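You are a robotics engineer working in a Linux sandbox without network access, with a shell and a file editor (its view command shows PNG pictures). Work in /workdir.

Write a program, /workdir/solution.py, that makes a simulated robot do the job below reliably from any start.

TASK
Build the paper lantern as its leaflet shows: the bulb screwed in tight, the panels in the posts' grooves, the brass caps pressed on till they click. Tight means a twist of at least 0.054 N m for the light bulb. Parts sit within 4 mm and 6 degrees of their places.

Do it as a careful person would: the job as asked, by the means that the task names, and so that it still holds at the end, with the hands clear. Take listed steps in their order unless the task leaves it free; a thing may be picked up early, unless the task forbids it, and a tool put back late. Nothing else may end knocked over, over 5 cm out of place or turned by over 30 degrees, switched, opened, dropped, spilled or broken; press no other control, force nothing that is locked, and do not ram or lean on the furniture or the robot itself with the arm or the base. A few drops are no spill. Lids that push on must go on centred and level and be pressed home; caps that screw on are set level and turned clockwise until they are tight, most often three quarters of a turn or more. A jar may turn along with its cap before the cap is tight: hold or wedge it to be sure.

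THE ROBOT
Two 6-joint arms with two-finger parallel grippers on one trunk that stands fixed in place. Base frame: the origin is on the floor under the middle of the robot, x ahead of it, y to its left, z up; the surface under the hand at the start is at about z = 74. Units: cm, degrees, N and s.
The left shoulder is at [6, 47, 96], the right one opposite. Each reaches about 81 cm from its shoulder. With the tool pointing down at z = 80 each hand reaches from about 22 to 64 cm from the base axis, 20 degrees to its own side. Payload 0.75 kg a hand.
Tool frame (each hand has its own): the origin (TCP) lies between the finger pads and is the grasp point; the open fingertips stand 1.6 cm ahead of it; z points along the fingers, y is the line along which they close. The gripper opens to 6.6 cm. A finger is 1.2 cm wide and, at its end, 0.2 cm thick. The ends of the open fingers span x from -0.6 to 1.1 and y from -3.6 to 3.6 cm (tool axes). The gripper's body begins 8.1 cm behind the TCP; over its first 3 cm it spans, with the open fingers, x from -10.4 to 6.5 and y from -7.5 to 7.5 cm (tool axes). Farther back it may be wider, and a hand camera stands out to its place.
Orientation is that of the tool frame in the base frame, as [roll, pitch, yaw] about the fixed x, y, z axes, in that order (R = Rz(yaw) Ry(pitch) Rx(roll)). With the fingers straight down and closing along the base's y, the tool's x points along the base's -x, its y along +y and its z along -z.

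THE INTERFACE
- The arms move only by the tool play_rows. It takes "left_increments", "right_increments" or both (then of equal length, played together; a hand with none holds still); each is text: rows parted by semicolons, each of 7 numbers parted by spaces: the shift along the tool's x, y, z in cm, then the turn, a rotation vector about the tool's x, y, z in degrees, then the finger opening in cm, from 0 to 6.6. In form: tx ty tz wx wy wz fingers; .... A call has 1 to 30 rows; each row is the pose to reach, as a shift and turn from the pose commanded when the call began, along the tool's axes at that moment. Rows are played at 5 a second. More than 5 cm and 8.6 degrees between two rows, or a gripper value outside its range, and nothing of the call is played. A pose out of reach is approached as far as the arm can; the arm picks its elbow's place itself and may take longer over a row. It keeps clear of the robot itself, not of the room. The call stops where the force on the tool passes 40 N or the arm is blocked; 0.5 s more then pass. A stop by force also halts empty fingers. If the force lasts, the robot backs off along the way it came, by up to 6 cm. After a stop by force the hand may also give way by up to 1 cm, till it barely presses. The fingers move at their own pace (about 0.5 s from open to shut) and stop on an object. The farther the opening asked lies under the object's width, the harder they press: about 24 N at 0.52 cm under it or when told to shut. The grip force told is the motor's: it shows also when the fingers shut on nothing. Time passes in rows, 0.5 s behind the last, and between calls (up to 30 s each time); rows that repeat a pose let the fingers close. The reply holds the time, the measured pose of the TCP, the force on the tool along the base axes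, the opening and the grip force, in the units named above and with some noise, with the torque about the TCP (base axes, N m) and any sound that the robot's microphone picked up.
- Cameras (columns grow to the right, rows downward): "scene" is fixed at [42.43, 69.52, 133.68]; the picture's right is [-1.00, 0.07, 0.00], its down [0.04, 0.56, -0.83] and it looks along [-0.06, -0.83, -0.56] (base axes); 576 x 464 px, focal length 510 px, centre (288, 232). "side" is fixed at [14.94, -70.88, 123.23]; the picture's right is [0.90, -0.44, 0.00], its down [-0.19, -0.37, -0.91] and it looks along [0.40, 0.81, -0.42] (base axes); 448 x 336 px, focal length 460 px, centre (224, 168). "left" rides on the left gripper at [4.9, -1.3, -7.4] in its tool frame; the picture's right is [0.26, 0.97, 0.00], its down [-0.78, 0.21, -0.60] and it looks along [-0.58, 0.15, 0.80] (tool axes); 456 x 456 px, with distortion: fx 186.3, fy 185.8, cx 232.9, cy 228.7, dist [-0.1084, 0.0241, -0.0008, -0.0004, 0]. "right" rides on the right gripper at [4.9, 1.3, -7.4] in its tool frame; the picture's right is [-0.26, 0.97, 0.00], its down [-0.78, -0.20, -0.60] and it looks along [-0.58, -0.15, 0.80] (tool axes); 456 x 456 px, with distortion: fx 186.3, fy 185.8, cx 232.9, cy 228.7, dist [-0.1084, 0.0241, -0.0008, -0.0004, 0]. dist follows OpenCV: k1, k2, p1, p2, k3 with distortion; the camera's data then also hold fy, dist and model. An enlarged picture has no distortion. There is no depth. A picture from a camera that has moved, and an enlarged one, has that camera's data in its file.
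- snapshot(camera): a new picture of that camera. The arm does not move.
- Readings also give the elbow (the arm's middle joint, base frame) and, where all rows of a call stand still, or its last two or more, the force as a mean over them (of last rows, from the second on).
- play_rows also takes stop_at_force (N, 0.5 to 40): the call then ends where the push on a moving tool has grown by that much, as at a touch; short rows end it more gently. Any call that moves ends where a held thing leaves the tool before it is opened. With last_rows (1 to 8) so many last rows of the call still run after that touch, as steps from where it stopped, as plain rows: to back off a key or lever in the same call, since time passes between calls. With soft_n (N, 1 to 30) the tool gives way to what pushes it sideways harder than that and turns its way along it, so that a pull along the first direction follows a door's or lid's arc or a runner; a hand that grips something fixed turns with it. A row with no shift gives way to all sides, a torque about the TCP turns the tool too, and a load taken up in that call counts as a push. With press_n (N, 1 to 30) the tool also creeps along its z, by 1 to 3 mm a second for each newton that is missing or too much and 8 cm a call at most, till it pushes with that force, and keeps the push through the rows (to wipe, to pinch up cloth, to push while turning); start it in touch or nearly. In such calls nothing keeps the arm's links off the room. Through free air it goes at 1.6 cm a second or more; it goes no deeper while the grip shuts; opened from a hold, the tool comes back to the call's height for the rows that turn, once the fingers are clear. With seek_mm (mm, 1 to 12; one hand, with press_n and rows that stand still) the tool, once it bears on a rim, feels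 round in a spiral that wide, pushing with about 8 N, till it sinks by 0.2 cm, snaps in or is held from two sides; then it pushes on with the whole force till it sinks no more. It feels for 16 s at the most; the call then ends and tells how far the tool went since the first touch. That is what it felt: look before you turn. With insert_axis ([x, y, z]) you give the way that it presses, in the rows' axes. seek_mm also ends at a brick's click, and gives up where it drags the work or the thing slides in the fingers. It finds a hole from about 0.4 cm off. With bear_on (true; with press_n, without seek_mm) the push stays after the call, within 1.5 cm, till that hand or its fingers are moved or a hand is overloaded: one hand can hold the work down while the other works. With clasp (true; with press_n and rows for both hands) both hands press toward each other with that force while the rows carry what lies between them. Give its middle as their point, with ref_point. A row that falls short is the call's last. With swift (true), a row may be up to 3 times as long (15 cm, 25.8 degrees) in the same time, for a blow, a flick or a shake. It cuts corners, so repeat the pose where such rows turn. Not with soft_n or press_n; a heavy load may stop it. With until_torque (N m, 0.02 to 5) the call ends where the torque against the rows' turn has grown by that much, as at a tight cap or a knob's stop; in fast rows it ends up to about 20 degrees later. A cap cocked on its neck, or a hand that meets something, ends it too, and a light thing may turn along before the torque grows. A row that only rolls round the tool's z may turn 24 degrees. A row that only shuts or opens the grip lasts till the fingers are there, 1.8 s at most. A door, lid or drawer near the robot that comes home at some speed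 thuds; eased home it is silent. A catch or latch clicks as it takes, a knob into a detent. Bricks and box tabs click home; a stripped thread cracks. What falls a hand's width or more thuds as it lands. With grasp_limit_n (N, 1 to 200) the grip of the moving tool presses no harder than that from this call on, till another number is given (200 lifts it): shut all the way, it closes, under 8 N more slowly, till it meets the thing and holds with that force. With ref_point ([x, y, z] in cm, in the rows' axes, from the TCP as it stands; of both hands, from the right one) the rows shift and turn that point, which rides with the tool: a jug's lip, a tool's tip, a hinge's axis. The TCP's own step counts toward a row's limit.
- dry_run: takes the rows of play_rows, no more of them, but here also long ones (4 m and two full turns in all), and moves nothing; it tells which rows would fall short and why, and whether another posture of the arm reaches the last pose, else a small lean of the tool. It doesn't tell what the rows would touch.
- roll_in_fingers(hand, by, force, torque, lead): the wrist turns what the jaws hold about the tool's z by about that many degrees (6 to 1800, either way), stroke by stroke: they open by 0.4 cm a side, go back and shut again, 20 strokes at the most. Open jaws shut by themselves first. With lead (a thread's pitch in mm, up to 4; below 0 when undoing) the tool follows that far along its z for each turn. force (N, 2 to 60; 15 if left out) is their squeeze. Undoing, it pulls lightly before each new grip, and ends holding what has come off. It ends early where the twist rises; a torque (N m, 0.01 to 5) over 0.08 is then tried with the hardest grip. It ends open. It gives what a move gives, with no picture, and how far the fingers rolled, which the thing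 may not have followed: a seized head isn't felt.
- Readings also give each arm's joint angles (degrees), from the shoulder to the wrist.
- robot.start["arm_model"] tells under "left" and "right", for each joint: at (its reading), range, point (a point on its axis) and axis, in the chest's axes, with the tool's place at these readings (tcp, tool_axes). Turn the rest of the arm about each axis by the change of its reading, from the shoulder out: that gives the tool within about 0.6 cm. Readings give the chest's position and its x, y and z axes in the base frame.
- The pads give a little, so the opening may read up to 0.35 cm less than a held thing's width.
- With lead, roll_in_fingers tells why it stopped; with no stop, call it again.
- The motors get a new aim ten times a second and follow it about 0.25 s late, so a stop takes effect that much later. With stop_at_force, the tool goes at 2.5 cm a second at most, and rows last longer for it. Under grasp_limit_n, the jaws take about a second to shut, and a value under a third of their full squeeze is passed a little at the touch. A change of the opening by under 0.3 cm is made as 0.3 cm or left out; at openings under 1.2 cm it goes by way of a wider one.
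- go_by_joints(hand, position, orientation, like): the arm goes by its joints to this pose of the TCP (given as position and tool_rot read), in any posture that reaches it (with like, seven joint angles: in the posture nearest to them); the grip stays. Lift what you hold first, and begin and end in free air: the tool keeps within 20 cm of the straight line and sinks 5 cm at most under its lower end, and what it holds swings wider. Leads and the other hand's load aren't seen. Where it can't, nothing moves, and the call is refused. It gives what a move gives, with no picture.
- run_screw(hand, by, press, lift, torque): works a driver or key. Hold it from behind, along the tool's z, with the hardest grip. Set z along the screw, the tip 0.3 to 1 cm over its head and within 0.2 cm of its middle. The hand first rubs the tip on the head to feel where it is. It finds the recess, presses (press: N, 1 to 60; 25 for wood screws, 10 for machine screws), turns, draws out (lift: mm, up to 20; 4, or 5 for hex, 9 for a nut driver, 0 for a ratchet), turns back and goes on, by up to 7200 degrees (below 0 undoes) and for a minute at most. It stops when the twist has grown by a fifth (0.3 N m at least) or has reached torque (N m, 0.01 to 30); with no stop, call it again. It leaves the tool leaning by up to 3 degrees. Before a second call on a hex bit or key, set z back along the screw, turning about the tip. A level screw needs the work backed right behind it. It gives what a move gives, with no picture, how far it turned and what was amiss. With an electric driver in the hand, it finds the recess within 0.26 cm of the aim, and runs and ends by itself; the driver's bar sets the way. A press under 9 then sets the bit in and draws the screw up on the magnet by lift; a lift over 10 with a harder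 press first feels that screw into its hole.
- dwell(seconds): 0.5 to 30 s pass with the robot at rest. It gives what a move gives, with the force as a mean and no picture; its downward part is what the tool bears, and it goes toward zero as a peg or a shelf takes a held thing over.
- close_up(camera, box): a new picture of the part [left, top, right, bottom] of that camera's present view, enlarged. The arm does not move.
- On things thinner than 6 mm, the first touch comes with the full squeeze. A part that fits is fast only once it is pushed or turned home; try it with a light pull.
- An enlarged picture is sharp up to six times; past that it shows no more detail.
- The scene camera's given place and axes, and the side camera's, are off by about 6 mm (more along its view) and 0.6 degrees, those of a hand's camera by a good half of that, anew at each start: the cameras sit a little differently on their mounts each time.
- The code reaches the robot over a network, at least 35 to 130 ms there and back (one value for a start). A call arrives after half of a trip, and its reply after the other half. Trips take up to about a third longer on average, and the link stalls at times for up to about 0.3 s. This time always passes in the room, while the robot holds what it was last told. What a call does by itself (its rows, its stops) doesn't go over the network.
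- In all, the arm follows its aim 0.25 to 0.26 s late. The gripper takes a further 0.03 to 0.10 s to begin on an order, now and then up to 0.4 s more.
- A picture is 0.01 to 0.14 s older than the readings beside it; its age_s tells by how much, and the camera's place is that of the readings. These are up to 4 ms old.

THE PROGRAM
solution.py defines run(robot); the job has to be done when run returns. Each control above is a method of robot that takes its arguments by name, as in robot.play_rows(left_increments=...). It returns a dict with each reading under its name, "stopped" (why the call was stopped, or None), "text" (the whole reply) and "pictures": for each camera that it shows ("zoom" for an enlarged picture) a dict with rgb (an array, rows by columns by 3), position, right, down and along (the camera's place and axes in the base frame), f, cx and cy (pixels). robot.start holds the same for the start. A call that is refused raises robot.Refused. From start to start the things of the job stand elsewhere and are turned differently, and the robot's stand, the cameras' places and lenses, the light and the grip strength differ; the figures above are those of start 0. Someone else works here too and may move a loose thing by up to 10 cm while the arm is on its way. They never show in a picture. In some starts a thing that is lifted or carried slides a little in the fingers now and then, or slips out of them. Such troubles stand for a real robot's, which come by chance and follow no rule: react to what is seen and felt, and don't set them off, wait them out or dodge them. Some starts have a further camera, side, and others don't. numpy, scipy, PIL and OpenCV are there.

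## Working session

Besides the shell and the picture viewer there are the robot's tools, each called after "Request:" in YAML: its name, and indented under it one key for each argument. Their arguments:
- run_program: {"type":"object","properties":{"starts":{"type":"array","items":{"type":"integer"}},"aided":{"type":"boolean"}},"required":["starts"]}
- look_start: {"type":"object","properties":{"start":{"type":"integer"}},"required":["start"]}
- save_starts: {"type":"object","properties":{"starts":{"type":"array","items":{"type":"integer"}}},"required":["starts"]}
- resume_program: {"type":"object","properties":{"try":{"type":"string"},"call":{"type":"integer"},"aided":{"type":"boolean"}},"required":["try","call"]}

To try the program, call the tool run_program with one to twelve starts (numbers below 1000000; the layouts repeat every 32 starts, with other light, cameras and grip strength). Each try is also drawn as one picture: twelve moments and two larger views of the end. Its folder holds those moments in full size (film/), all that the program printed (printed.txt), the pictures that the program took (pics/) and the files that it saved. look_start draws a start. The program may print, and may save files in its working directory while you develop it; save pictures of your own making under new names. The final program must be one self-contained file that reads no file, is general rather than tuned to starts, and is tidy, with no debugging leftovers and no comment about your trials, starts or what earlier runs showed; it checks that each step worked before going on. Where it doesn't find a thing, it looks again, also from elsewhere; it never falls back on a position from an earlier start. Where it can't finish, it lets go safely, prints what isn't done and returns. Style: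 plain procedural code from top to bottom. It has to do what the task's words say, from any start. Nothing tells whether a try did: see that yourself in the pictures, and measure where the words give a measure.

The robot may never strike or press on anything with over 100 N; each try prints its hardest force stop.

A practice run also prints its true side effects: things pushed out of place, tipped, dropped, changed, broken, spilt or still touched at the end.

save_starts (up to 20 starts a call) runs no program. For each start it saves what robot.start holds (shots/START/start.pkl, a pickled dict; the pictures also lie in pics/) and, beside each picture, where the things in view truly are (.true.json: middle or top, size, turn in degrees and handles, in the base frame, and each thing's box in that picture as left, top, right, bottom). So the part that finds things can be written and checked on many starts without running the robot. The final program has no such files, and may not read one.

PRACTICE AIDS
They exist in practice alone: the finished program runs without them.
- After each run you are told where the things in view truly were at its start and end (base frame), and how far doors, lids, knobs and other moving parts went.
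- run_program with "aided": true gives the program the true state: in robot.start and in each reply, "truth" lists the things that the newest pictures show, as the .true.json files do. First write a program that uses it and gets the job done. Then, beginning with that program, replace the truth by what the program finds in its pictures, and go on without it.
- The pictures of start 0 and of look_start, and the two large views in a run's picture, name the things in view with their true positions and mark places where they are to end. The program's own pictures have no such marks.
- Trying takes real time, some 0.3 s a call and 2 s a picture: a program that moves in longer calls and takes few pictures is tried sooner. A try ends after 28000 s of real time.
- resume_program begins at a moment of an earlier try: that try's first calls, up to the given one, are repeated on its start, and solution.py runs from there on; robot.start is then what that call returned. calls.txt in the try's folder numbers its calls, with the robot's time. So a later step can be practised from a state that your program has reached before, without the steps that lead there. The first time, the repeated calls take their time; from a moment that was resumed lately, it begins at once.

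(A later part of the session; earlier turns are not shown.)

```bash
cd /workdir && cat src/h_*.py src/i_*.py
```

```text
# ---------------------------------------------------------------- ways to hold the parts
# A grip is a pose of the tool in the part's axes. A cap that is taken askew turns as the fingers
# shut, so each grip has a second pose for when it is held. Ease is the opposite of cost.

BACK, SPARE, LIFT = 4.5, 0.9, 4.5
SLANT = {"bulb": 0.55, "cap": 0.12}


def grip_set(kind, grips, cost, width, squeeze=200, held=None):
    body = [(grips, np.concatenate([body_boxes(hand) for hand in HANDS]))]
    keep = gaps(body, box_list([(np.eye(4), SHAPES[kind]["boxes"])])) > 0.7
    return {"taken": grips[keep], "held": (grips if held is None else held)[keep], "cost": cost[keep],
            "width": (width + 0 * cost)[keep], "squeeze": squeeze}


def base_grips():
    azimuth, lean = combinations(all_round(24), np.arange(0, 46, 15) * DEG)
    low_edge = FINGER_TIP * np.cos(lean) + 0.6 * np.sin(lean)
    grips = shift(0, 0, BASE_TOP + 0.4 + low_edge) @ tool_turn(azimuth, lean) @ shift(-0.3, 0, 0)
    grips[:, :2, 3] -= 0.5 * grips[:, :2, 2]
    return grip_set("base", grips, (lean / (35 * DEG)) ** 2, 3.15)


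def post_grips():
    height, azimuth, lean = combinations([8, 9.5, 11, 12.5, 14], all_round(4), np.arange(-60, 71, 10) * DEG)
    cost = ((height - 9) / 4) ** 2 + ((np.abs(lean) - 40 * DEG) / (30 * DEG)) ** 2 + 1.0 * (lean <= 0)
    return grip_set("post", shift(0, 0, height) @ tool_turn(azimuth, lean) @ shift(-0.3, 0, 0), cost, 1.6)


def panel_grips():
    along, azimuth, lean = combinations(np.arange(-3.75, 3.8, 0.75), all_round(2), np.arange(-70, 71, 10) * DEG)
    grips = turn_z(azimuth) @ shift(along, 0, PANEL_HEIGHT - 0.3) @ tool_turn(0, lean) @ shift(-0.3, 0, 0)
    return grip_set("panel", grips, (along / 3.5) ** 2 + (lean / (60 * DEG)) ** 2 + 0.5 * (lean < -20 * DEG), 0.5)


def frame_grips():
    azimuth, lean = combinations(all_round(2), np.arange(-30, 61, 10) * DEG)
    grips = shift(0, 0, HANDLE_TOP - 0.6) @ tool_turn(azimuth, lean) @ shift(-0.3, 0, 0)
    return grip_set("frame", grips, ((lean - 15 * DEG) / (35 * DEG)) ** 2, 1.22)


def round_grips(kind, heights, skews, pull):
    """Grips all round a body of revolution; and, for one that lies, grips that are askew to it."""
    leans = np.arange(-130, 131, 10) * DEG
    sideways = all_round(24)[np.abs(np.sin(all_round(24))) < SLANT[kind]]
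    height, azimuth, lean, skew = np.c_[combinations(heights, all_round(24), leans, [0]),
                                        combinations(heights, sideways, leans, np.array(skews) * DEG)]
    width = 2 * np.interp(height + 0.5, *SHAPES[kind]["profile"].T[::-1]) + 2 * np.abs(skew)
    return shift(0, 0, height), skew, tool_turn(azimuth, lean) @ shift(-0.3, 0, -pull), width


def cap_grips():
    middle, skew, grips, width = round_grips("cap", [1.3], np.r_[-120:-14:15, 15:121:15], 0.95)
    endways = np.abs(skew) > 50 * DEG
    return grip_set("cap", middle @ turn_x(skew) @ grips, (wrap(skew, np.pi / 2) / (20 * DEG)) ** 2 + 2 * endways,
                    np.where(endways, 2.7 + 0.4 * np.abs(np.cos(skew)), width),
                    held=middle @ turn_x(endways * np.sign(skew) * np.pi / 2) @ grips)


def bulb_grips():
    middle, skew, grips, width = round_grips("bulb", [1.0, 2.5, 3.9, 5.3], [-30, -15, 15, 30], 0.4)
    cost = (skew / (15 * DEG)) ** 2 + ((middle[:, 2, 3] - 4.8) / 2.5) ** 2
    return grip_set("bulb", middle @ turn_x(skew) @ grips, cost, width, 12)


GRIPS = {"base": base_grips(), "post": post_grips(), "panel": panel_grips(), "frame": frame_grips(),
         "cap": cap_grips(), "bulb": bulb_grips()}


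def clearance(cell, hand, tools, opening, fixed):
    """The room that an arm has at these tool poses. The fingertips may come right down to the table."""
    base = shoulder(cell, hand)
    bodies = arm_bodies(hand, link_poses(base, posture(base, tools)), opening)
    lowered = np.concatenate([shift(0, 0, -0.8) @ fixed[0][:1], fixed[0][1:]]), fixed[1]
    return np.minimum(gaps(bodies[:-2], fixed, 2.0) - 0.5, gaps(bodies[-2:], lowered, 1.5))


def reach_ease(cell, hand, tools, rise, least_elbow):
    """How far from the limits of its joints an arm is at these tool poses, above them and behind them."""
    qs = posture(shoulder(cell, hand), np.array([tools, shift(0, 0, rise) @ tools, tools @ shift(0, 0, -BACK)]))
    bend = np.minimum(joint_room(qs), qs[..., 2] - least_elbow).min(0) / DEG
    lean = np.arccos(np.clip(-tools[..., 2, 2], -1, 1)) / DEG
    return np.where((bend > 1) & (lean < 78), -(np.maximum(15 - bend, 0) / 8) ** 2 - (lean / 70) ** 4, -np.inf)


def ease(cell, hand, name, places, state, before, rise=LIFT, most=1200):
    """For each place of a part and each grip, how easily a hand comes and goes there, added to an ease before.

    Only the most promising are tried for room; with most = 0, what stands in the way is disregarded.
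    """
    grips, widths = GRIPS[kind_of(name)][state], GRIPS[kind_of(name)]["width"]
    if holder_of(cell, name):
        grips, widths = inverse(cell["poses"][name])[None], np.array([cell["arms"][hand]["width"]])
    result = np.zeros((len(places), len(grips))) + before
    slant, down = np.abs(places[:, 2, :3] @ grips[:, :3, 1].T), places[:, 2, :3] @ grips[:, :3, 2].T < -0.2
    place, grip = np.nonzero(np.isfinite(result) & down & (slant < (0.6 if len(grips) == 1 else SLANT.get(kind_of(name), 0.12))))
    tools = places[place] @ grips[grip]
    reach = reach_ease(cell, hand, tools, rise, 25 * DEG if state == "taken" else 35 * DEG)
    score = result[place, grip] + reach - (slant[place, grip] / 0.25) ** 2
    best = np.flatnonzero(np.isfinite(score))
    best = best[np.argsort(-score[best])[:most or None]]
    fixed, free = room(cell, [name]), np.full(len(best), 1.5)
    for up, back in ((0, 0), (0, 0.5), (0, 1), (0.33, 0), (0.66, 0), (1, 0)):
        if most and len(best):
            passing = shift(0, 0, up * rise) @ tools[best] @ shift(0, 0, -back * BACK)
            free = np.minimum(free, clearance(cell, hand, passing, widths[grip[best]] + SPARE * (up == 0), fixed))
            best, free = best[free > 0.1], free[free > 0.1]
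    result[:] = -np.inf
    result[place[best], grip[best]] = score[best] - (np.maximum(1.2 - free, 0) / 0.6) ** 2
    return result


def ease_of_taking(cell, hand, name):
    """For each grip, how easily a hand takes a part where it is. Grips like those tried before count less."""
    if holder_of(cell, name):
        return np.array([0 if holder_of(cell, name) == hand else -np.inf])
    grips, pose = GRIPS[kind_of(name)], pose_of(cell, name)
    repeats = sum(np.linalg.norm((pose @ grips["taken"] - tool) * (3, 3, 3, 1), axis=(1, 2)) < 2
                  for by, tool in cell["tried"] if by == hand and np.linalg.norm((tool - pose)[:3, 3]) < 15)
    return ease(cell, hand, name, pose[None], "taken", -grips["cost"] - 3 * repeats)[0]


def best_move(cell, name, places, costs=0, rise=LIFT):
    """The easiest way to carry a part to one of the places: its ease, the hand, the grip's and the place's index."""
    moves = []
    for hand in HANDS:
        before = ease_of_taking(cell, hand, name) - np.reshape(costs, (-1, 1))
        scores = ease(cell, hand, name, places, "held", before, rise)
        place, grip = np.unravel_index(np.argmax(scores), scores.shape)
        moves.append((scores[place, grip], hand, grip, place))
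    return max(moves, key=lambda move: move[0])


# ---------------------------------------------------------------- where the parts belong, in the base's axes

GROOVE_TOP = POST_TOP - BASE_TOP
OVER_PINS = GROOVE_TOP + 2.6
BULB_TIGHT = 3.04


def post_place(corner):
    """A post at a corner, its grooves facing its neighbours."""
    return shift(*PITCH * CORNERS[corner], HOLE_FLOOR) @ turn_z(np.pi + corner * np.pi / 2)


def panel_place(side, flip=0, along=0, across=0, height=0, swing=0, end=1):
    """A panel on a side. One of its ends is shifted toward its post and outward; the other swings out."""
    return (turn_z(side * np.pi / 2) @ shift(end * (PANEL_HALF + along), PITCH + across, BASE_TOP + height)
            @ turn_z(-end * swing) @ shift(-end * PANEL_HALF, 0, 0) @ turn_z(flip * np.pi))


# In the leaflet's order: for each seat of a kind, the poses at which a hand may let go of the part.
GOALS = {"bulb": [shift(0, 0, SOCKET_TOP - 0.9) @ turn_z(all_round(24))],
         "post": [post_place(corner)[None] for corner in range(4)],
         "panel": [panel_place(side, np.arange(6) % 2, height=np.repeat([0, 2, 4], 2)) for side in range(4)],
         "frame": [shift(0, 0, POST_TOP) @ turn_z(all_round(4))],
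         "cap": [shift(x, y, POST_TOP + PLATE) @ turn_z(all_round(24)) for x, y in PITCH * CORNERS]}
RISE = {"base": LIFT, "bulb": LIFT, "post": LIFT, "panel": OVER_PINS, "frame": LIFT, "cap": 3.0}


def seat(cell, local):
    """Carries a pose, or a stack of them, from the base's axes to the room's."""
    return pose_of(cell, "base") @ local


def drop_costs(goals):
    return goals[:, 2, 3] - goals[0, 2, 3]


# ---------------------------------------------------------------- taking, carrying and letting go

WEIGHT = {"base": 4.0, "frame": 1.0}
RELAY_COST = 3.5
TABLE_EDGE = -8.0
RESTS = {"cap": np.r_[turn_z(all_round(12)) @ LYING["cap"], turn_z(all_round(12))],
         "bulb": turn_z(all_round(12)) @ LYING["bulb"], "frame": turn_z(all_round(12)), "base": turn_z(all_round(12))}


def go_to(cell, hand, tool, **options):
    """Brings the tool to a pose through free air, with the other arm out of the way."""
    q = posture(shoulder(cell, hand), tool)
    make_room(cell, hand, [q])
    insist(travel(cell, hand, q, **options) or (
        travel(cell, OTHER[hand], PARKED[OTHER[hand]]) and travel(cell, hand, q, **options)), "no free way")


def widest_opening(cell, hand, name, tool, width):
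    """An opening that leaves the fingers as much room outside as inside."""
    spares = np.arange(SPARE, 2.3, 0.2)
    free = clearance(cell, hand, np.array([tool] * len(spares)), width + spares, room(cell, [name]))
    return min(6.6, width + spares[np.argmax(np.minimum(free + 0.1, spares / 2) + 0.05 * spares)])


def reach_for(cell, hand, name, grip, width):
    """Looks at a part once more from close by and puts the open fingers round it."""
    planned = pose_of(cell, name) @ grip
    go_to(cell, hand, planned @ shift(0, 0, -BACK), opening=widest_opening(cell, hand, name, planned, width), hold=1)
    seen = sharpen(cell, name, hand, [grip[:3, 3]], 0.12, [name], rounds=3)[name]
    if not seen and cell["parents"][name] is None:
        lose(cell, name)
    insist(seen, f"{name} is not where it was")
    tool = pose_of(cell, name) @ grip
    insist(np.linalg.norm(tool[:3, 3] - planned[:3, 3]) < 1.5, f"{name} has moved")
    make_room(cell, hand, [posture(shoulder(cell, hand), tool)])
    settle(cell, hand, tool @ shift(0, 0, -2.8), 0.25)
    settle(cell, hand, tool, 0.2, tries=2)


def take_hold(cell, hand, name, grip):
    holding, arm = GRIPS[kind_of(name)], cell["arms"][hand]
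    taken, held, width = (holding[key][grip] for key in ("taken", "held", "width"))
    cell["tried"] = cell["tried"][-3:] + [(hand, pose_of(cell, name) @ taken)]
    reach_for(cell, hand, name, taken, width)
    tool = pose_of(cell, name) @ taken
    set_fingers(cell, hand, 0, grasp_limit_n=holding["squeeze"])
    miss = to_twist(inverse(pose_of(cell, hand)) @ tool) * (1, 0, 1, 0, 1, 0)
    cell["taken from"][name] = cell["poses"][name], cell["parents"][name]
    set_frame(cell, name, from_twist(miss) @ inverse(held), doubt(0.01, 0.1), hand)
    loosen(cell, name, slide_doubt(cell, name, 0.15, 2))
    if kind_of(name) in LYING:
        askew = max(abs(held[2, 1]), abs(taken[2, 1] - held[2, 1]))
        loosen(cell, name, doubt(0.03, (2, 2, 4 + 30 * askew * (askew < 0.7)), held))
    arm.update(holds=name, lift=WEIGHT.get(name, 0))


def pick_up(cell, hand, name, grip):
    take_hold(cell, hand, name, grip)
    go_straight(cell, hand, shift(0, 0, LIFT) @ pose_of(cell, hand), 1.2, hold=1)
    line_up(cell, hand, None, shape_of(name)["boxes"][0], 0.25)
    cell["tried"] = []


def let_go(cell, hand, pose, covariance, parent=None):
    """Opens the fingers and draws back. The part is taken to be at this pose."""
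    arm = cell["arms"][hand]
    name, tool = arm["holds"], pose_of(cell, hand)
    arm.update(holds=None, lift=0)
    del cell["taken from"][name]
    set_frame(cell, name, pose, covariance, parent)
    set_fingers(cell, hand, widest_opening(cell, hand, name, tool, arm["width"] + 0.2))
    go_straight(cell, hand, tool @ shift(0, 0, -BACK))


def tool_for(cell, hand, place):
    """The tool's pose that brings the held part to a place."""
    return place @ inverse(cell["poses"][cell["arms"][hand]["holds"]])


def bring_over(cell, hand, place, rise=LIFT):
    go_to(cell, hand, tool_for(cell, hand, shift(0, 0, rise) @ place), hold=1)
    make_room(cell, hand, [posture(shoulder(cell, hand), tool_for(cell, hand, place))])


def hover(cell, hand, place, tolerance=0.2, tries=3):
    """Brings the held part to a place in free air."""
    settle(cell, hand, tool_for(cell, hand, place), tolerance, cell["poses"][cell["arms"][hand]["holds"]][:3, 3], tries)


def ease_in(cell, hand, *steps, pace=0.8):
    """Goes on through places of the held part, each with the force that it exerts if it is held up there."""
    return push(cell, hand, [(tool_for(cell, hand, place), force) for place, force in steps], pace)


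def line_up(cell, hand, onto, points, tolerance, others=()):
    """Looks at the held part, and at what it goes onto, till some points of it are known well against that.

    Where the cameras at hand do not suffice, the other hand comes to look.
    """
    name = cell["arms"][hand]["holds"]
    loosen(cell, name, slide_doubt(cell, name, 0.15, 3))
    if onto:
        loosen(cell, "base", doubt((0.1, 0.1, 0), (0, 0, 0.7)))
    names = [onto] * bool(onto) + list(others) + [name]
    seen = sharpen(cell, name, onto, points, tolerance, names)
    if not seen[name]:
        loosen(cell, name, slide_doubt(cell, name, 0.5, 20))
    if not seen[name] or seen.get(onto) == 0 or point_doubt(cell, onto, name, points) > 2 * tolerance:
        working = grown(arm_at(cell, hand, joints(cell, hand)), 5)
        again = sharpen(cell, name, onto, points, tolerance, names, OTHER[hand], working, 3)
        if onto == "base" and seen[onto] == again[onto] == 0:
            lose(cell, onto)
        insist(onto not in cell["lost"], "the base has moved")
        insist(seen[name] or again[name], f"{name} is not seen in the hand")


def on_table(cell):
    return [name for name in parts(cell, *RESTS) if cell["parents"][name] is None]


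def put_down(cell, hand, place):
    name = cell["arms"][hand]["holds"]
    check_places(cell, [other for other in on_table(cell) if np.linalg.norm((pose_of(cell, other) - place)[:2, 3])
                        < 11 + sum(np.abs(shape_of(part)["boxes"][..., :2]).max() for part in (name, other))])
    others = box_list(loose_bodies(cell))
    insist(gaps([(place[None], shape_of(name)["boxes"])], others)[0] > 0, f"the place for {name} is taken")
    bring_over(cell, hand, place)
    line_up(cell, hand, None, [(0, 0, 0)], 0.2)
    hover(cell, hand, shift(0, 0, 1.2) @ place, 0.3)
    ease_in(cell, hand, (place, -(1 + cell["arms"][hand]["lift"]) * Z))
    let_go(cell, hand, place, resting_doubt(name, place, 0.4, 6))
    sharpen(cell, name, hand, [(0, 0, 0)], 0.15, [name], rounds=2)


def table_spots(cell, step):
    """Points of the table before the leaflets that things may be put on."""
    return apply(pose_of(cell, "racks"), grid_points(np.arange(-5, 27, step), np.arange(-39, 9, step), [0]))


def resting_places(cell, name, margin, count):
    """Some poses at which a part may be put down, a margin away from everything else."""
    places = (shift(*table_spots(cell, 1.5).T)[:, None] @ RESTS[kind_of(name)]).reshape(-1, 4, 4)
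    places = cell["random"].permutation(places)[:5 * count]
    fixed = box_list(cell["scenery"] + loose_bodies(cell, [name]) + cell["reserved"])
    return places[gaps([(places, shape_of(name)["boxes"])], fixed, margin + 0.1) > margin][:count]


def onward_ease(cell, name, places, goals, before):
    """How easily a part could get from each of the places to a goal, at once or by way of one more place."""
    kind, results = kind_of(name), []
    cell = dict(cell, parents={**cell["parents"], name: None})
    for hand in HANDS:
        at_goal = ease(cell, hand, name, goals, "held", -GRIPS[kind]["cost"], RISE[kind], 3000).max(0)
        for grips in (at_goal, -GRIPS[kind]["cost"] - 4 * RELAY_COST):
            results.append(ease(cell, hand, name, places, "taken", before[:, None] + grips).max(1))
    return np.max(results, 0)


def best_relay(cell, name, goals, later):
    """The best move to a place on the table, from where the part can be brought to a goal in a later cell."""
    best, taking = (-np.inf, None, None, None), [ease_of_taking(cell, hand, name) for hand in HANDS]
    for margin, count in ((4, 300), (2.5, 500), (1.5, 800), (1, 1200)):
        enough = best[0] > np.max(taking) - 3 * RELAY_COST or np.max(taking) == -np.inf
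        places = [] if enough else resting_places(cell, name, margin, count)
        if len(places):
            putting = np.array([ease(cell, hand, name, places, "held", before, most=3000) for hand, before in zip(HANDS, taking)])
            scores = onward_ease(later, name, places, goals, putting.max((0, 2))) - RELAY_COST
            k = np.argmax(scores)
            hand, grip = np.unravel_index(np.argmax(putting[:, k]), putting[:, k].shape)
            best = max(best, (scores[k], HANDS[hand], grip, places[k]), key=lambda move: move[0])
    return best


def fetch(cell, name, goals):
    """Takes a part so that it can be brought to one of the goals, if need be by way of a place on the table.

    Gives the hand that has it and the goal's index.
    """
    kind = kind_of(name)
    for _ in range(10):
        locate_lost(cell)
        holder = holder_of(cell, name)
        score, hand, grip, goal = best_move(cell, name, goals, drop_costs(goals), RISE[kind])
        relay = best_relay(cell, name, goals, cell) if score < -1.5 * RELAY_COST and kind in RESTS else (-np.inf,)
        if holder and relay[0] > score:
            put_down(cell, holder, relay[3])
        elif holder and score > -np.inf:
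            return holder, goal
        elif holder:
            tools = tool_for(cell, holder, goals)
            free = np.minimum(clearance(cell, holder, tools, cell["arms"][holder]["width"], room(cell)),
                              10 * joint_room(posture(shoulder(cell, holder), tools)))
            insist(free.max() > -0.2, f"{name} is held so that it cannot be put anywhere")
            return holder, np.argmax(free)
        else:
            score, hand, grip = max((score, hand, grip), relay[:3], key=lambda move: move[0])
            insist(score > -np.inf, f"{name} is out of reach")
            pick_up(cell, hand, name, grip)
    raise RuntimeError(f"{name} cannot be brought to its place")
```

```bash
cd /workdir && cat src/j_*.py
```

```text
# ---------------------------------------------------------------- the bulb

def depth_at(cell, name, place):
    """How far the origin of a part lies below a place."""
    return -(inverse(place) @ pose_of(cell, name))[2, 3]


def set_bulb(cell, name, _):
    hand, k = fetch(cell, name, seat(cell, GOALS["bulb"][0]))
    goal = GOALS["bulb"][0][k]
    bring_over(cell, hand, seat(cell, goal), 4)
    for _ in range(5):
        line_up(cell, hand, "base", [(0, 0, 0)], 0.08)
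        hover(cell, hand, shift(0, 0, 1.4) @ seat(cell, goal), 0.15)
        ease_in(cell, hand, (seat(cell, goal), -2 * Z))
        line_up(cell, hand, "base", [(0, 0, 0)], 0.15)
        offset = (inverse(seat(cell, goal)) @ pose_of(cell, name))[:3, 3]
        if offset[2] < 0.45 and np.hypot(*offset[:2]) < 0.45:
            let_go(cell, hand, goal, doubt(0.1, 4), "base")
            return
        ease_in(cell, hand, (shift(0, 0, 3) @ seat(cell, goal), 0 * Z))
    raise RuntimeError("the bulb does not go into its socket")


def free_stroke(cell, hand, place):
    """The longest turn of the wrist, upright over a place, that has room: its angle and the tool's pose at its start."""
    rolls = np.arange(-150, 151, 10) * DEG
    qs = posture(shoulder(cell, hand), place @ tool_turn(0, 0)) + np.zeros((len(rolls), 1))
    qs[:, 5] = rolls
    tools = forward(shoulder(cell, hand), qs)
    free = (joint_room(qs) > 0) & (clearance(cell, hand, shift(0, 0, -1.2) @ tools, 5.4, room(cell, ["bulb"])) > 0.8)
    length, _, first = max((np.argmin(np.r_[free[k:k + 19], False]), -abs(k - 6), k) for k in range(len(rolls)))
    return (length - 1) * 10 * DEG, tools[first]


def screw_bulb(cell):
    """Turns the bulb stroke by stroke, till it is down on its socket and the wrist feels it hold."""
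    over = shift(*apply(pose_of(cell, "bulb"), (0, 0, 5.7)))
    hand = max(HANDS, key=lambda hand: free_stroke(cell, hand, over)[0] + joint_room(
        posture(shoulder(cell, hand), over @ tool_turn(0, 0)) * (1, 1, 1, 1, 1, 0)))
    stroke, tool = free_stroke(cell, hand, over)
    insist(stroke > 0, "there is no room to turn the bulb")
    reach_for(cell, hand, "bulb", inverse(pose_of(cell, "bulb")) @ tool, 3.6)
    tool[:3, 3] = apply(pose_of(cell, "bulb"), (0, 0, 5.7))
    arm, squeeze = cell["arms"][hand], 9
    rolls = np.linspace(0, stroke, int(stroke / (15 * DEG)) + 2)[:, None] * np.eye(6)[5]
    for count in range(int(14 * np.pi / stroke)):
        set_fingers(cell, hand, 0, grasp_limit_n=squeeze)
        insist(arm["width"] > 2, "the bulb is not between the fingers")
        if count == 0:
            push(cell, hand, [(tool, -1.5 * Z)])
        aim = arm["aim"]
        twist = play(cell, hand, aim + np.r_[rolls, rolls[-1:], rolls[-1:]])[hand + "_ft_torque"][2]
        set_fingers(cell, hand, 5.4)
        play(cell, hand, aim + rolls[::-1])
        loosen(cell, "base", doubt((0.1, 0.1, 0), (0, 0, 6 if twist > 0.08 else 1.5)))
        loosen(cell, "bulb", doubt((0.02, 0.02, 0.2), (1.5, 1.5, 0)))
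        insist(sharpen(cell, "bulb", "base", [(0, 0, 7)], 0.06, ["base", "bulb"])["bulb"], "the bulb is not seen")
        down = cell["poses"]["bulb"][2, 3] < BULB_TIGHT + 0.12
        if down and twist > 0.11:
            go_straight(cell, hand, shift(0, 0, BACK) @ pose_of(cell, hand))
            return
        squeeze = min(squeeze + 1.5 * down, 16)
        tool[:3, 3] = apply(pose_of(cell, "bulb"), (0, 0, 5.35))
        if np.abs(pose_of(cell, hand)[:3, 3] - tool[:3, 3]).max() > 0.3:
            settle(cell, hand, tool, 0.25, tries=2)
    raise RuntimeError("the bulb does not get tight")


# ---------------------------------------------------------------- the posts

def tipped_post(hole, side, inset, height):
    """A post that leans toward one corner of its hole, its lowest point inset from that corner and at a height."""
    lowest = np.r_[0.8 * side, 0]
    lean = from_twist(np.r_[0, 0, 0, 8 * DEG * unit(np.cross(Z, lowest))])
    return hole @ shift(*(0.8 - inset) * side, height) @ lean @ shift(*-lowest)


def tipping_sides(cell, hand, hole):
    """The two corners of a hole that lie toward the hand, the one that leaves the arm more room first."""
    toward = CORNERS[np.argsort(CORNERS @ (inverse(hole) @ tool_for(cell, hand, hole))[:2, 2])[:2]]
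    tools = tool_for(cell, hand, np.array([tipped_post(hole, side, 0.3, 1.6) for side in toward]))
    free = clearance(cell, hand, tools, 1.6, room(cell)) + np.minimum(joint_room(posture(shoulder(cell, hand), tools)), 0.1) * 10
    return toward[np.argsort(-free)[[0, int(free.min() > 0.5)]]]


def set_post(cell, name, corner):
    """Dips a corner of the post's foot into the hole, draws it into the hole's corner and rights the post there."""
    hand, _ = fetch(cell, name, seat(cell, GOALS["post"][corner]))
    bring_over(cell, hand, seat(cell, post_place(corner)), 5)
    for attempt in range(8):
        hole = seat(cell, post_place(corner))
        side = tipping_sides(cell, hand, hole)[attempt % 2]
        go_straight(cell, hand, tool_for(cell, hand, tipped_post(hole, side, 0.3, 3)), hold=1)
        line_up(cell, hand, "base", [(0, 0, 0)], 0.06)
        hole = seat(cell, post_place(corner))
        draw = hole[:3, :2] @ unit(side)
        hover(cell, hand, tipped_post(hole, side, 0.3, 2.5))
        ease_in(cell, hand, (tipped_post(hole, side, 0.25, 1.85), -0.8 * Z),
                (tipped_post(hole, side, 0, 1.6), 0.8 * draw - 1.2 * Z))
        ease_in(cell, hand, (shift(0, 0, 1.5) @ hole, 0.4 * draw - 1.5 * Z))
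        if depth_at(cell, name, hole) > -1.65:
            ease_in(cell, hand, (shift(0, 0, 0.8) @ hole, -1.5 * Z))
        if depth_at(cell, name, hole) > -1.2:
            ease_in(cell, hand, (hole, -3 * Z))
            line_up(cell, hand, "base", [(0, 0, 0)], 0.15)
            if depth_at(cell, name, seat(cell, post_place(corner))) > -0.4:
                let_go(cell, hand, post_place(corner), doubt((0.03, 0.03, 0.1), (0.7, 0.7, 1)), "base")
                return
        ease_in(cell, hand, (shift(0, 0, 3) @ hole, 0 * Z))
    raise RuntimeError(f"{name} does not go into its hole")


# ---------------------------------------------------------------- the panels
# The grooves are hardly wider than a panel, but a post rocks in its hole and rights itself. So an
# edge of the panel tips a post over a little and slides along it, till the groove falls onto the edge.

PANEL_FEET = [(PANEL_HALF, 0, 0), (-PANEL_HALF, 0, 0)]
SWING = 11 * DEG


def rocking_posts(cell, corners):
    """The posts at these corners; they may have rocked since they were last seen."""
    posts = [cell["fitted"]["post", corner % 4] for corner in corners]
    for post in posts:
        loosen(cell, post, doubt((0.02, 0.02, 0), (0.8, 0.8, 1)))
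    return posts


def in_grooves(cell, hand, side):
    """Whether both posts stand as close to the held panel as they can only with its edges in their grooves."""
    posts = rocking_posts(cell, (side, side + 1))
    line_up(cell, hand, "base", PANEL_FEET, 0.06, posts)
    feet = apply(pose_of(cell, cell["arms"][hand]["holds"]), PANEL_FEET)
    return all(np.abs(apply(inverse(pose_of(cell, post)), feet)[:, :2]).max(1).min() < 0.74 for post in posts)


def slide_panel(cell, hand, side, flip, end, ways, pace):
    ease_in(cell, hand, *[(seat(cell, panel_place(side, flip, *way, end)), 0 * Z) for way in ways], pace=pace)


def latch_panel(cell, hand, side, flip, end, sweep):
    """Brings one edge into its groove from the side, swings the other in and lets the second post fall onto it."""
    low, slot = GROOVE_TOP - 1.2, (cell, hand, side, flip, end)
    bring_over(cell, hand, seat(cell, panel_place(side, flip, -0.6, 0, OVER_PINS, SWING, end)), 0.7)
    line_up(cell, hand, "base", PANEL_FEET, 0.08, rocking_posts(cell, (side, side + 1)))
    hover(cell, hand, seat(cell, panel_place(side, flip, -0.6, 0, GROOVE_TOP + 0.8, SWING, end)))
    slide_panel(*slot, [(-0.6, 0, low, SWING)], 0.8)
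    slide_panel(*slot, [(0.1, across, low, SWING) for across in (0, sweep, -sweep, 0)], 0.25)
    slide_panel(*slot, [(0.6, 0, low, SWING), (0.6, 0, low, 0)], 0.5)
    for height in (low, low - 1):
        slide_panel(*slot, [(0, across, height, 0) for across in (0, sweep, -sweep, 0)], 0.25)
        if in_grooves(cell, hand, side):
            return True
    return False


def lower_panel(cell, hand, goal):
    """Slides the panel down its grooves. Tells whether nothing held it up."""
    for height in (8, 4, 0):
        place = seat(cell, shift(0, 0, max(BASE_TOP + height - goal[2, 3], 0)) @ goal)
        ease_in(cell, hand, (place, -Z * (height == 0)), pace=1.0)
        if depth_at(cell, cell["arms"][hand]["holds"], place) < -0.7:
            return False
    return True


def set_panel(cell, name, side):
    hand, k = fetch(cell, name, seat(cell, GOALS["panel"][side]))
    flip = k % 2
    ends = sorted((1, -1), key=lambda end: -joint_room(posture(shoulder(cell, hand), tool_for(
        cell, hand, seat(cell, panel_place(side, flip, -0.6, 0, OVER_PINS, SWING, end))))))
    for attempt in range(6):
        end, sweep = ends[attempt // 2 % 2], 0.4 + 0.1 * (attempt % 2)
        if latch_panel(cell, hand, side, flip, end, sweep) and lower_panel(cell, hand, GOALS["panel"][side][k]):
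            let_go(cell, hand, panel_place(side, flip), doubt((0.1, 0.05, 0.3), (0.7, 0.3, 0.3)), "base")
            return
        slide_panel(cell, hand, side, flip, end, [(0, 0, OVER_PINS + 0.7, 0)], 1.0)
    raise RuntimeError(f"{name} does not go into its grooves")


# ---------------------------------------------------------------- the top frame

FRAME_HOLES = np.c_[PITCH * CORNERS, np.zeros(4)]


def over_pins(cell, place, posts):
    """The place, shifted and turned to where the posts' pins really are."""
    tips = apply(inverse(place), [apply(pose_of(cell, post), (0, 0, POST_TIP)) for post in posts])[:, :2]
    holes = PITCH * np.sign(tips)
    twist = (holes[:, 0] * tips[:, 1] - holes[:, 1] * tips[:, 0]).sum() / (holes ** 2).sum()
    return place @ flat_pose(*tips.mean(0), twist, 0)


def set_top_frame(cell, name, _):
    hand, k = fetch(cell, name, seat(cell, GOALS["frame"][0]))
    goal = GOALS["frame"][0][k]
    bring_over(cell, hand, seat(cell, goal))
    for _ in range(6):
        posts = rocking_posts(cell, range(4))
        line_up(cell, hand, "base", FRAME_HOLES, 0.07, posts)
        place = over_pins(cell, seat(cell, goal), posts)
        hover(cell, hand, shift(0, 0, 2.7) @ place, 0.12, 4)
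        ease_in(cell, hand, (shift(0, 0, 1.2) @ place, 0 * Z), pace=0.4)
        if depth_at(cell, name, place) > -1.7:
            ease_in(cell, hand, (place, -2 * Z), pace=0.5)
            line_up(cell, hand, "base", FRAME_HOLES, 0.15)
            if np.abs(apply(inverse(seat(cell, goal)) @ pose_of(cell, name), FRAME_HOLES)[:, 2]).max() < 0.7:
                let_go(cell, hand, goal, doubt((0.2, 0.2, 0.1), (0.5, 0.5, 1.5)), "base")
                return
        ease_in(cell, hand, (shift(0, 0, 4) @ place, 0 * Z))
    raise RuntimeError("the frame does not go onto the pins")


# ---------------------------------------------------------------- the caps

def on_frame(cell, goal):
    """A cap's goal, shifted to the hole of the frame where that really is."""
    place = seat(cell, goal)
    holes = apply(pose_of(cell, "frame"), FRAME_HOLES + PLATE * Z)
    place[:3, 3] = holes[np.argmin(np.linalg.norm(holes - place[:3, 3], axis=1))]
    return place


def let_sway(cell):
    loosen(cell, "frame", doubt((0.15, 0.15, 0.01), (0.1, 0.1, 0.7)))


def set_cap(cell, name, corner):
    hand, k = fetch(cell, name, seat(cell, GOALS["cap"][corner]))
    goal = GOALS["cap"][corner][k]
    bring_over(cell, hand, seat(cell, goal), RISE["cap"])
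    for _ in range(6):
        let_sway(cell)
        line_up(cell, hand, "frame", [(0, 0, 0)], 0.06)
        hover(cell, hand, shift(0, 0, 1.6) @ on_frame(cell, goal), 0.12, 4)
        ease_in(cell, hand, (shift(0, 0, 0.5) @ on_frame(cell, goal), -1.5 * Z), pace=0.5)
        let_sway(cell)
        line_up(cell, hand, "frame", [(0, 0, 0)], 0.1)
        offset = pose_of(cell, name)[:3, 3] - on_frame(cell, goal)[:3, 3]
        if offset[2] < 0.6 and np.hypot(*offset[:2]) < 0.5:
            place = inverse(pose_of(cell, "frame")) @ shift(0, 0, 0.2) @ on_frame(cell, goal)
            let_go(cell, hand, place, doubt((0.06, 0.06, 0.15), 2), "frame")
            return
        ease_in(cell, hand, (shift(0, 0, RISE["cap"]) @ on_frame(cell, goal), 0 * Z))
    raise RuntimeError(f"{name} does not go onto its pin")


def pressing_grip(cell, name):
    """The hand and the grip, as upright as can be, in which the wrist gives way least to a push downward."""
    options = []
    for hand in HANDS:
        scores = ease_of_taking(cell, hand, name)
        for grip in np.flatnonzero(np.isfinite(scores) & (GRIPS["cap"]["cost"] < 0.01)):
            tool = pose_of(cell, name) @ GRIPS["cap"]["taken"][grip]
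            links = link_poses(shoulder(cell, hand), posture(shoulder(cell, hand), tool))
            bending = np.linalg.norm((torques(links, tool[:3, 3], 20 * Z) / STIFFNESS)[3:])
            options.append((scores[grip] - bending / (2 * DEG) - joint_travel(cell, hand, posture(shoulder(cell, hand), tool)) / 200, hand, grip))
    insist(options, f"{name} is out of reach")
    return max(options)[1:]


def press_cap(cell, name):
    """Presses harder step by step, keeping the cap from drifting sideways, till it is heard to snap home."""
    hand, grip = pressing_grip(cell, name)
    home, snaps = cell["poses"][name], cell["snaps"]
    let_sway(cell)
    take_hold(cell, hand, name, grip)
    place, against = pose_of(cell, name), np.zeros(3)
    for force in (4, 7, 10, 13, 16, 19, 22, 25, 28, 32):
        reply = ease_in(cell, hand, (shift(*against) @ place, -force * Z), pace=0.6)
        if cell["snaps"] > snaps or reply["stopped"]:
            break
        against += (place[:3, 3] - pose_of(cell, name)[:3, 3]) * (1, 1, 0)
    ease_in(cell, hand, (shift(0, 0, -0.2) @ place, -2 * Z), pace=1.2)
    home[2, 3] = PLATE if cell["snaps"] > snaps else PLATE + 0.2
    let_go(cell, hand, home, doubt((0.06, 0.06, 0.1), 2), "frame")
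    insist(cell["snaps"] > snaps, f"{name} has not clicked")
```

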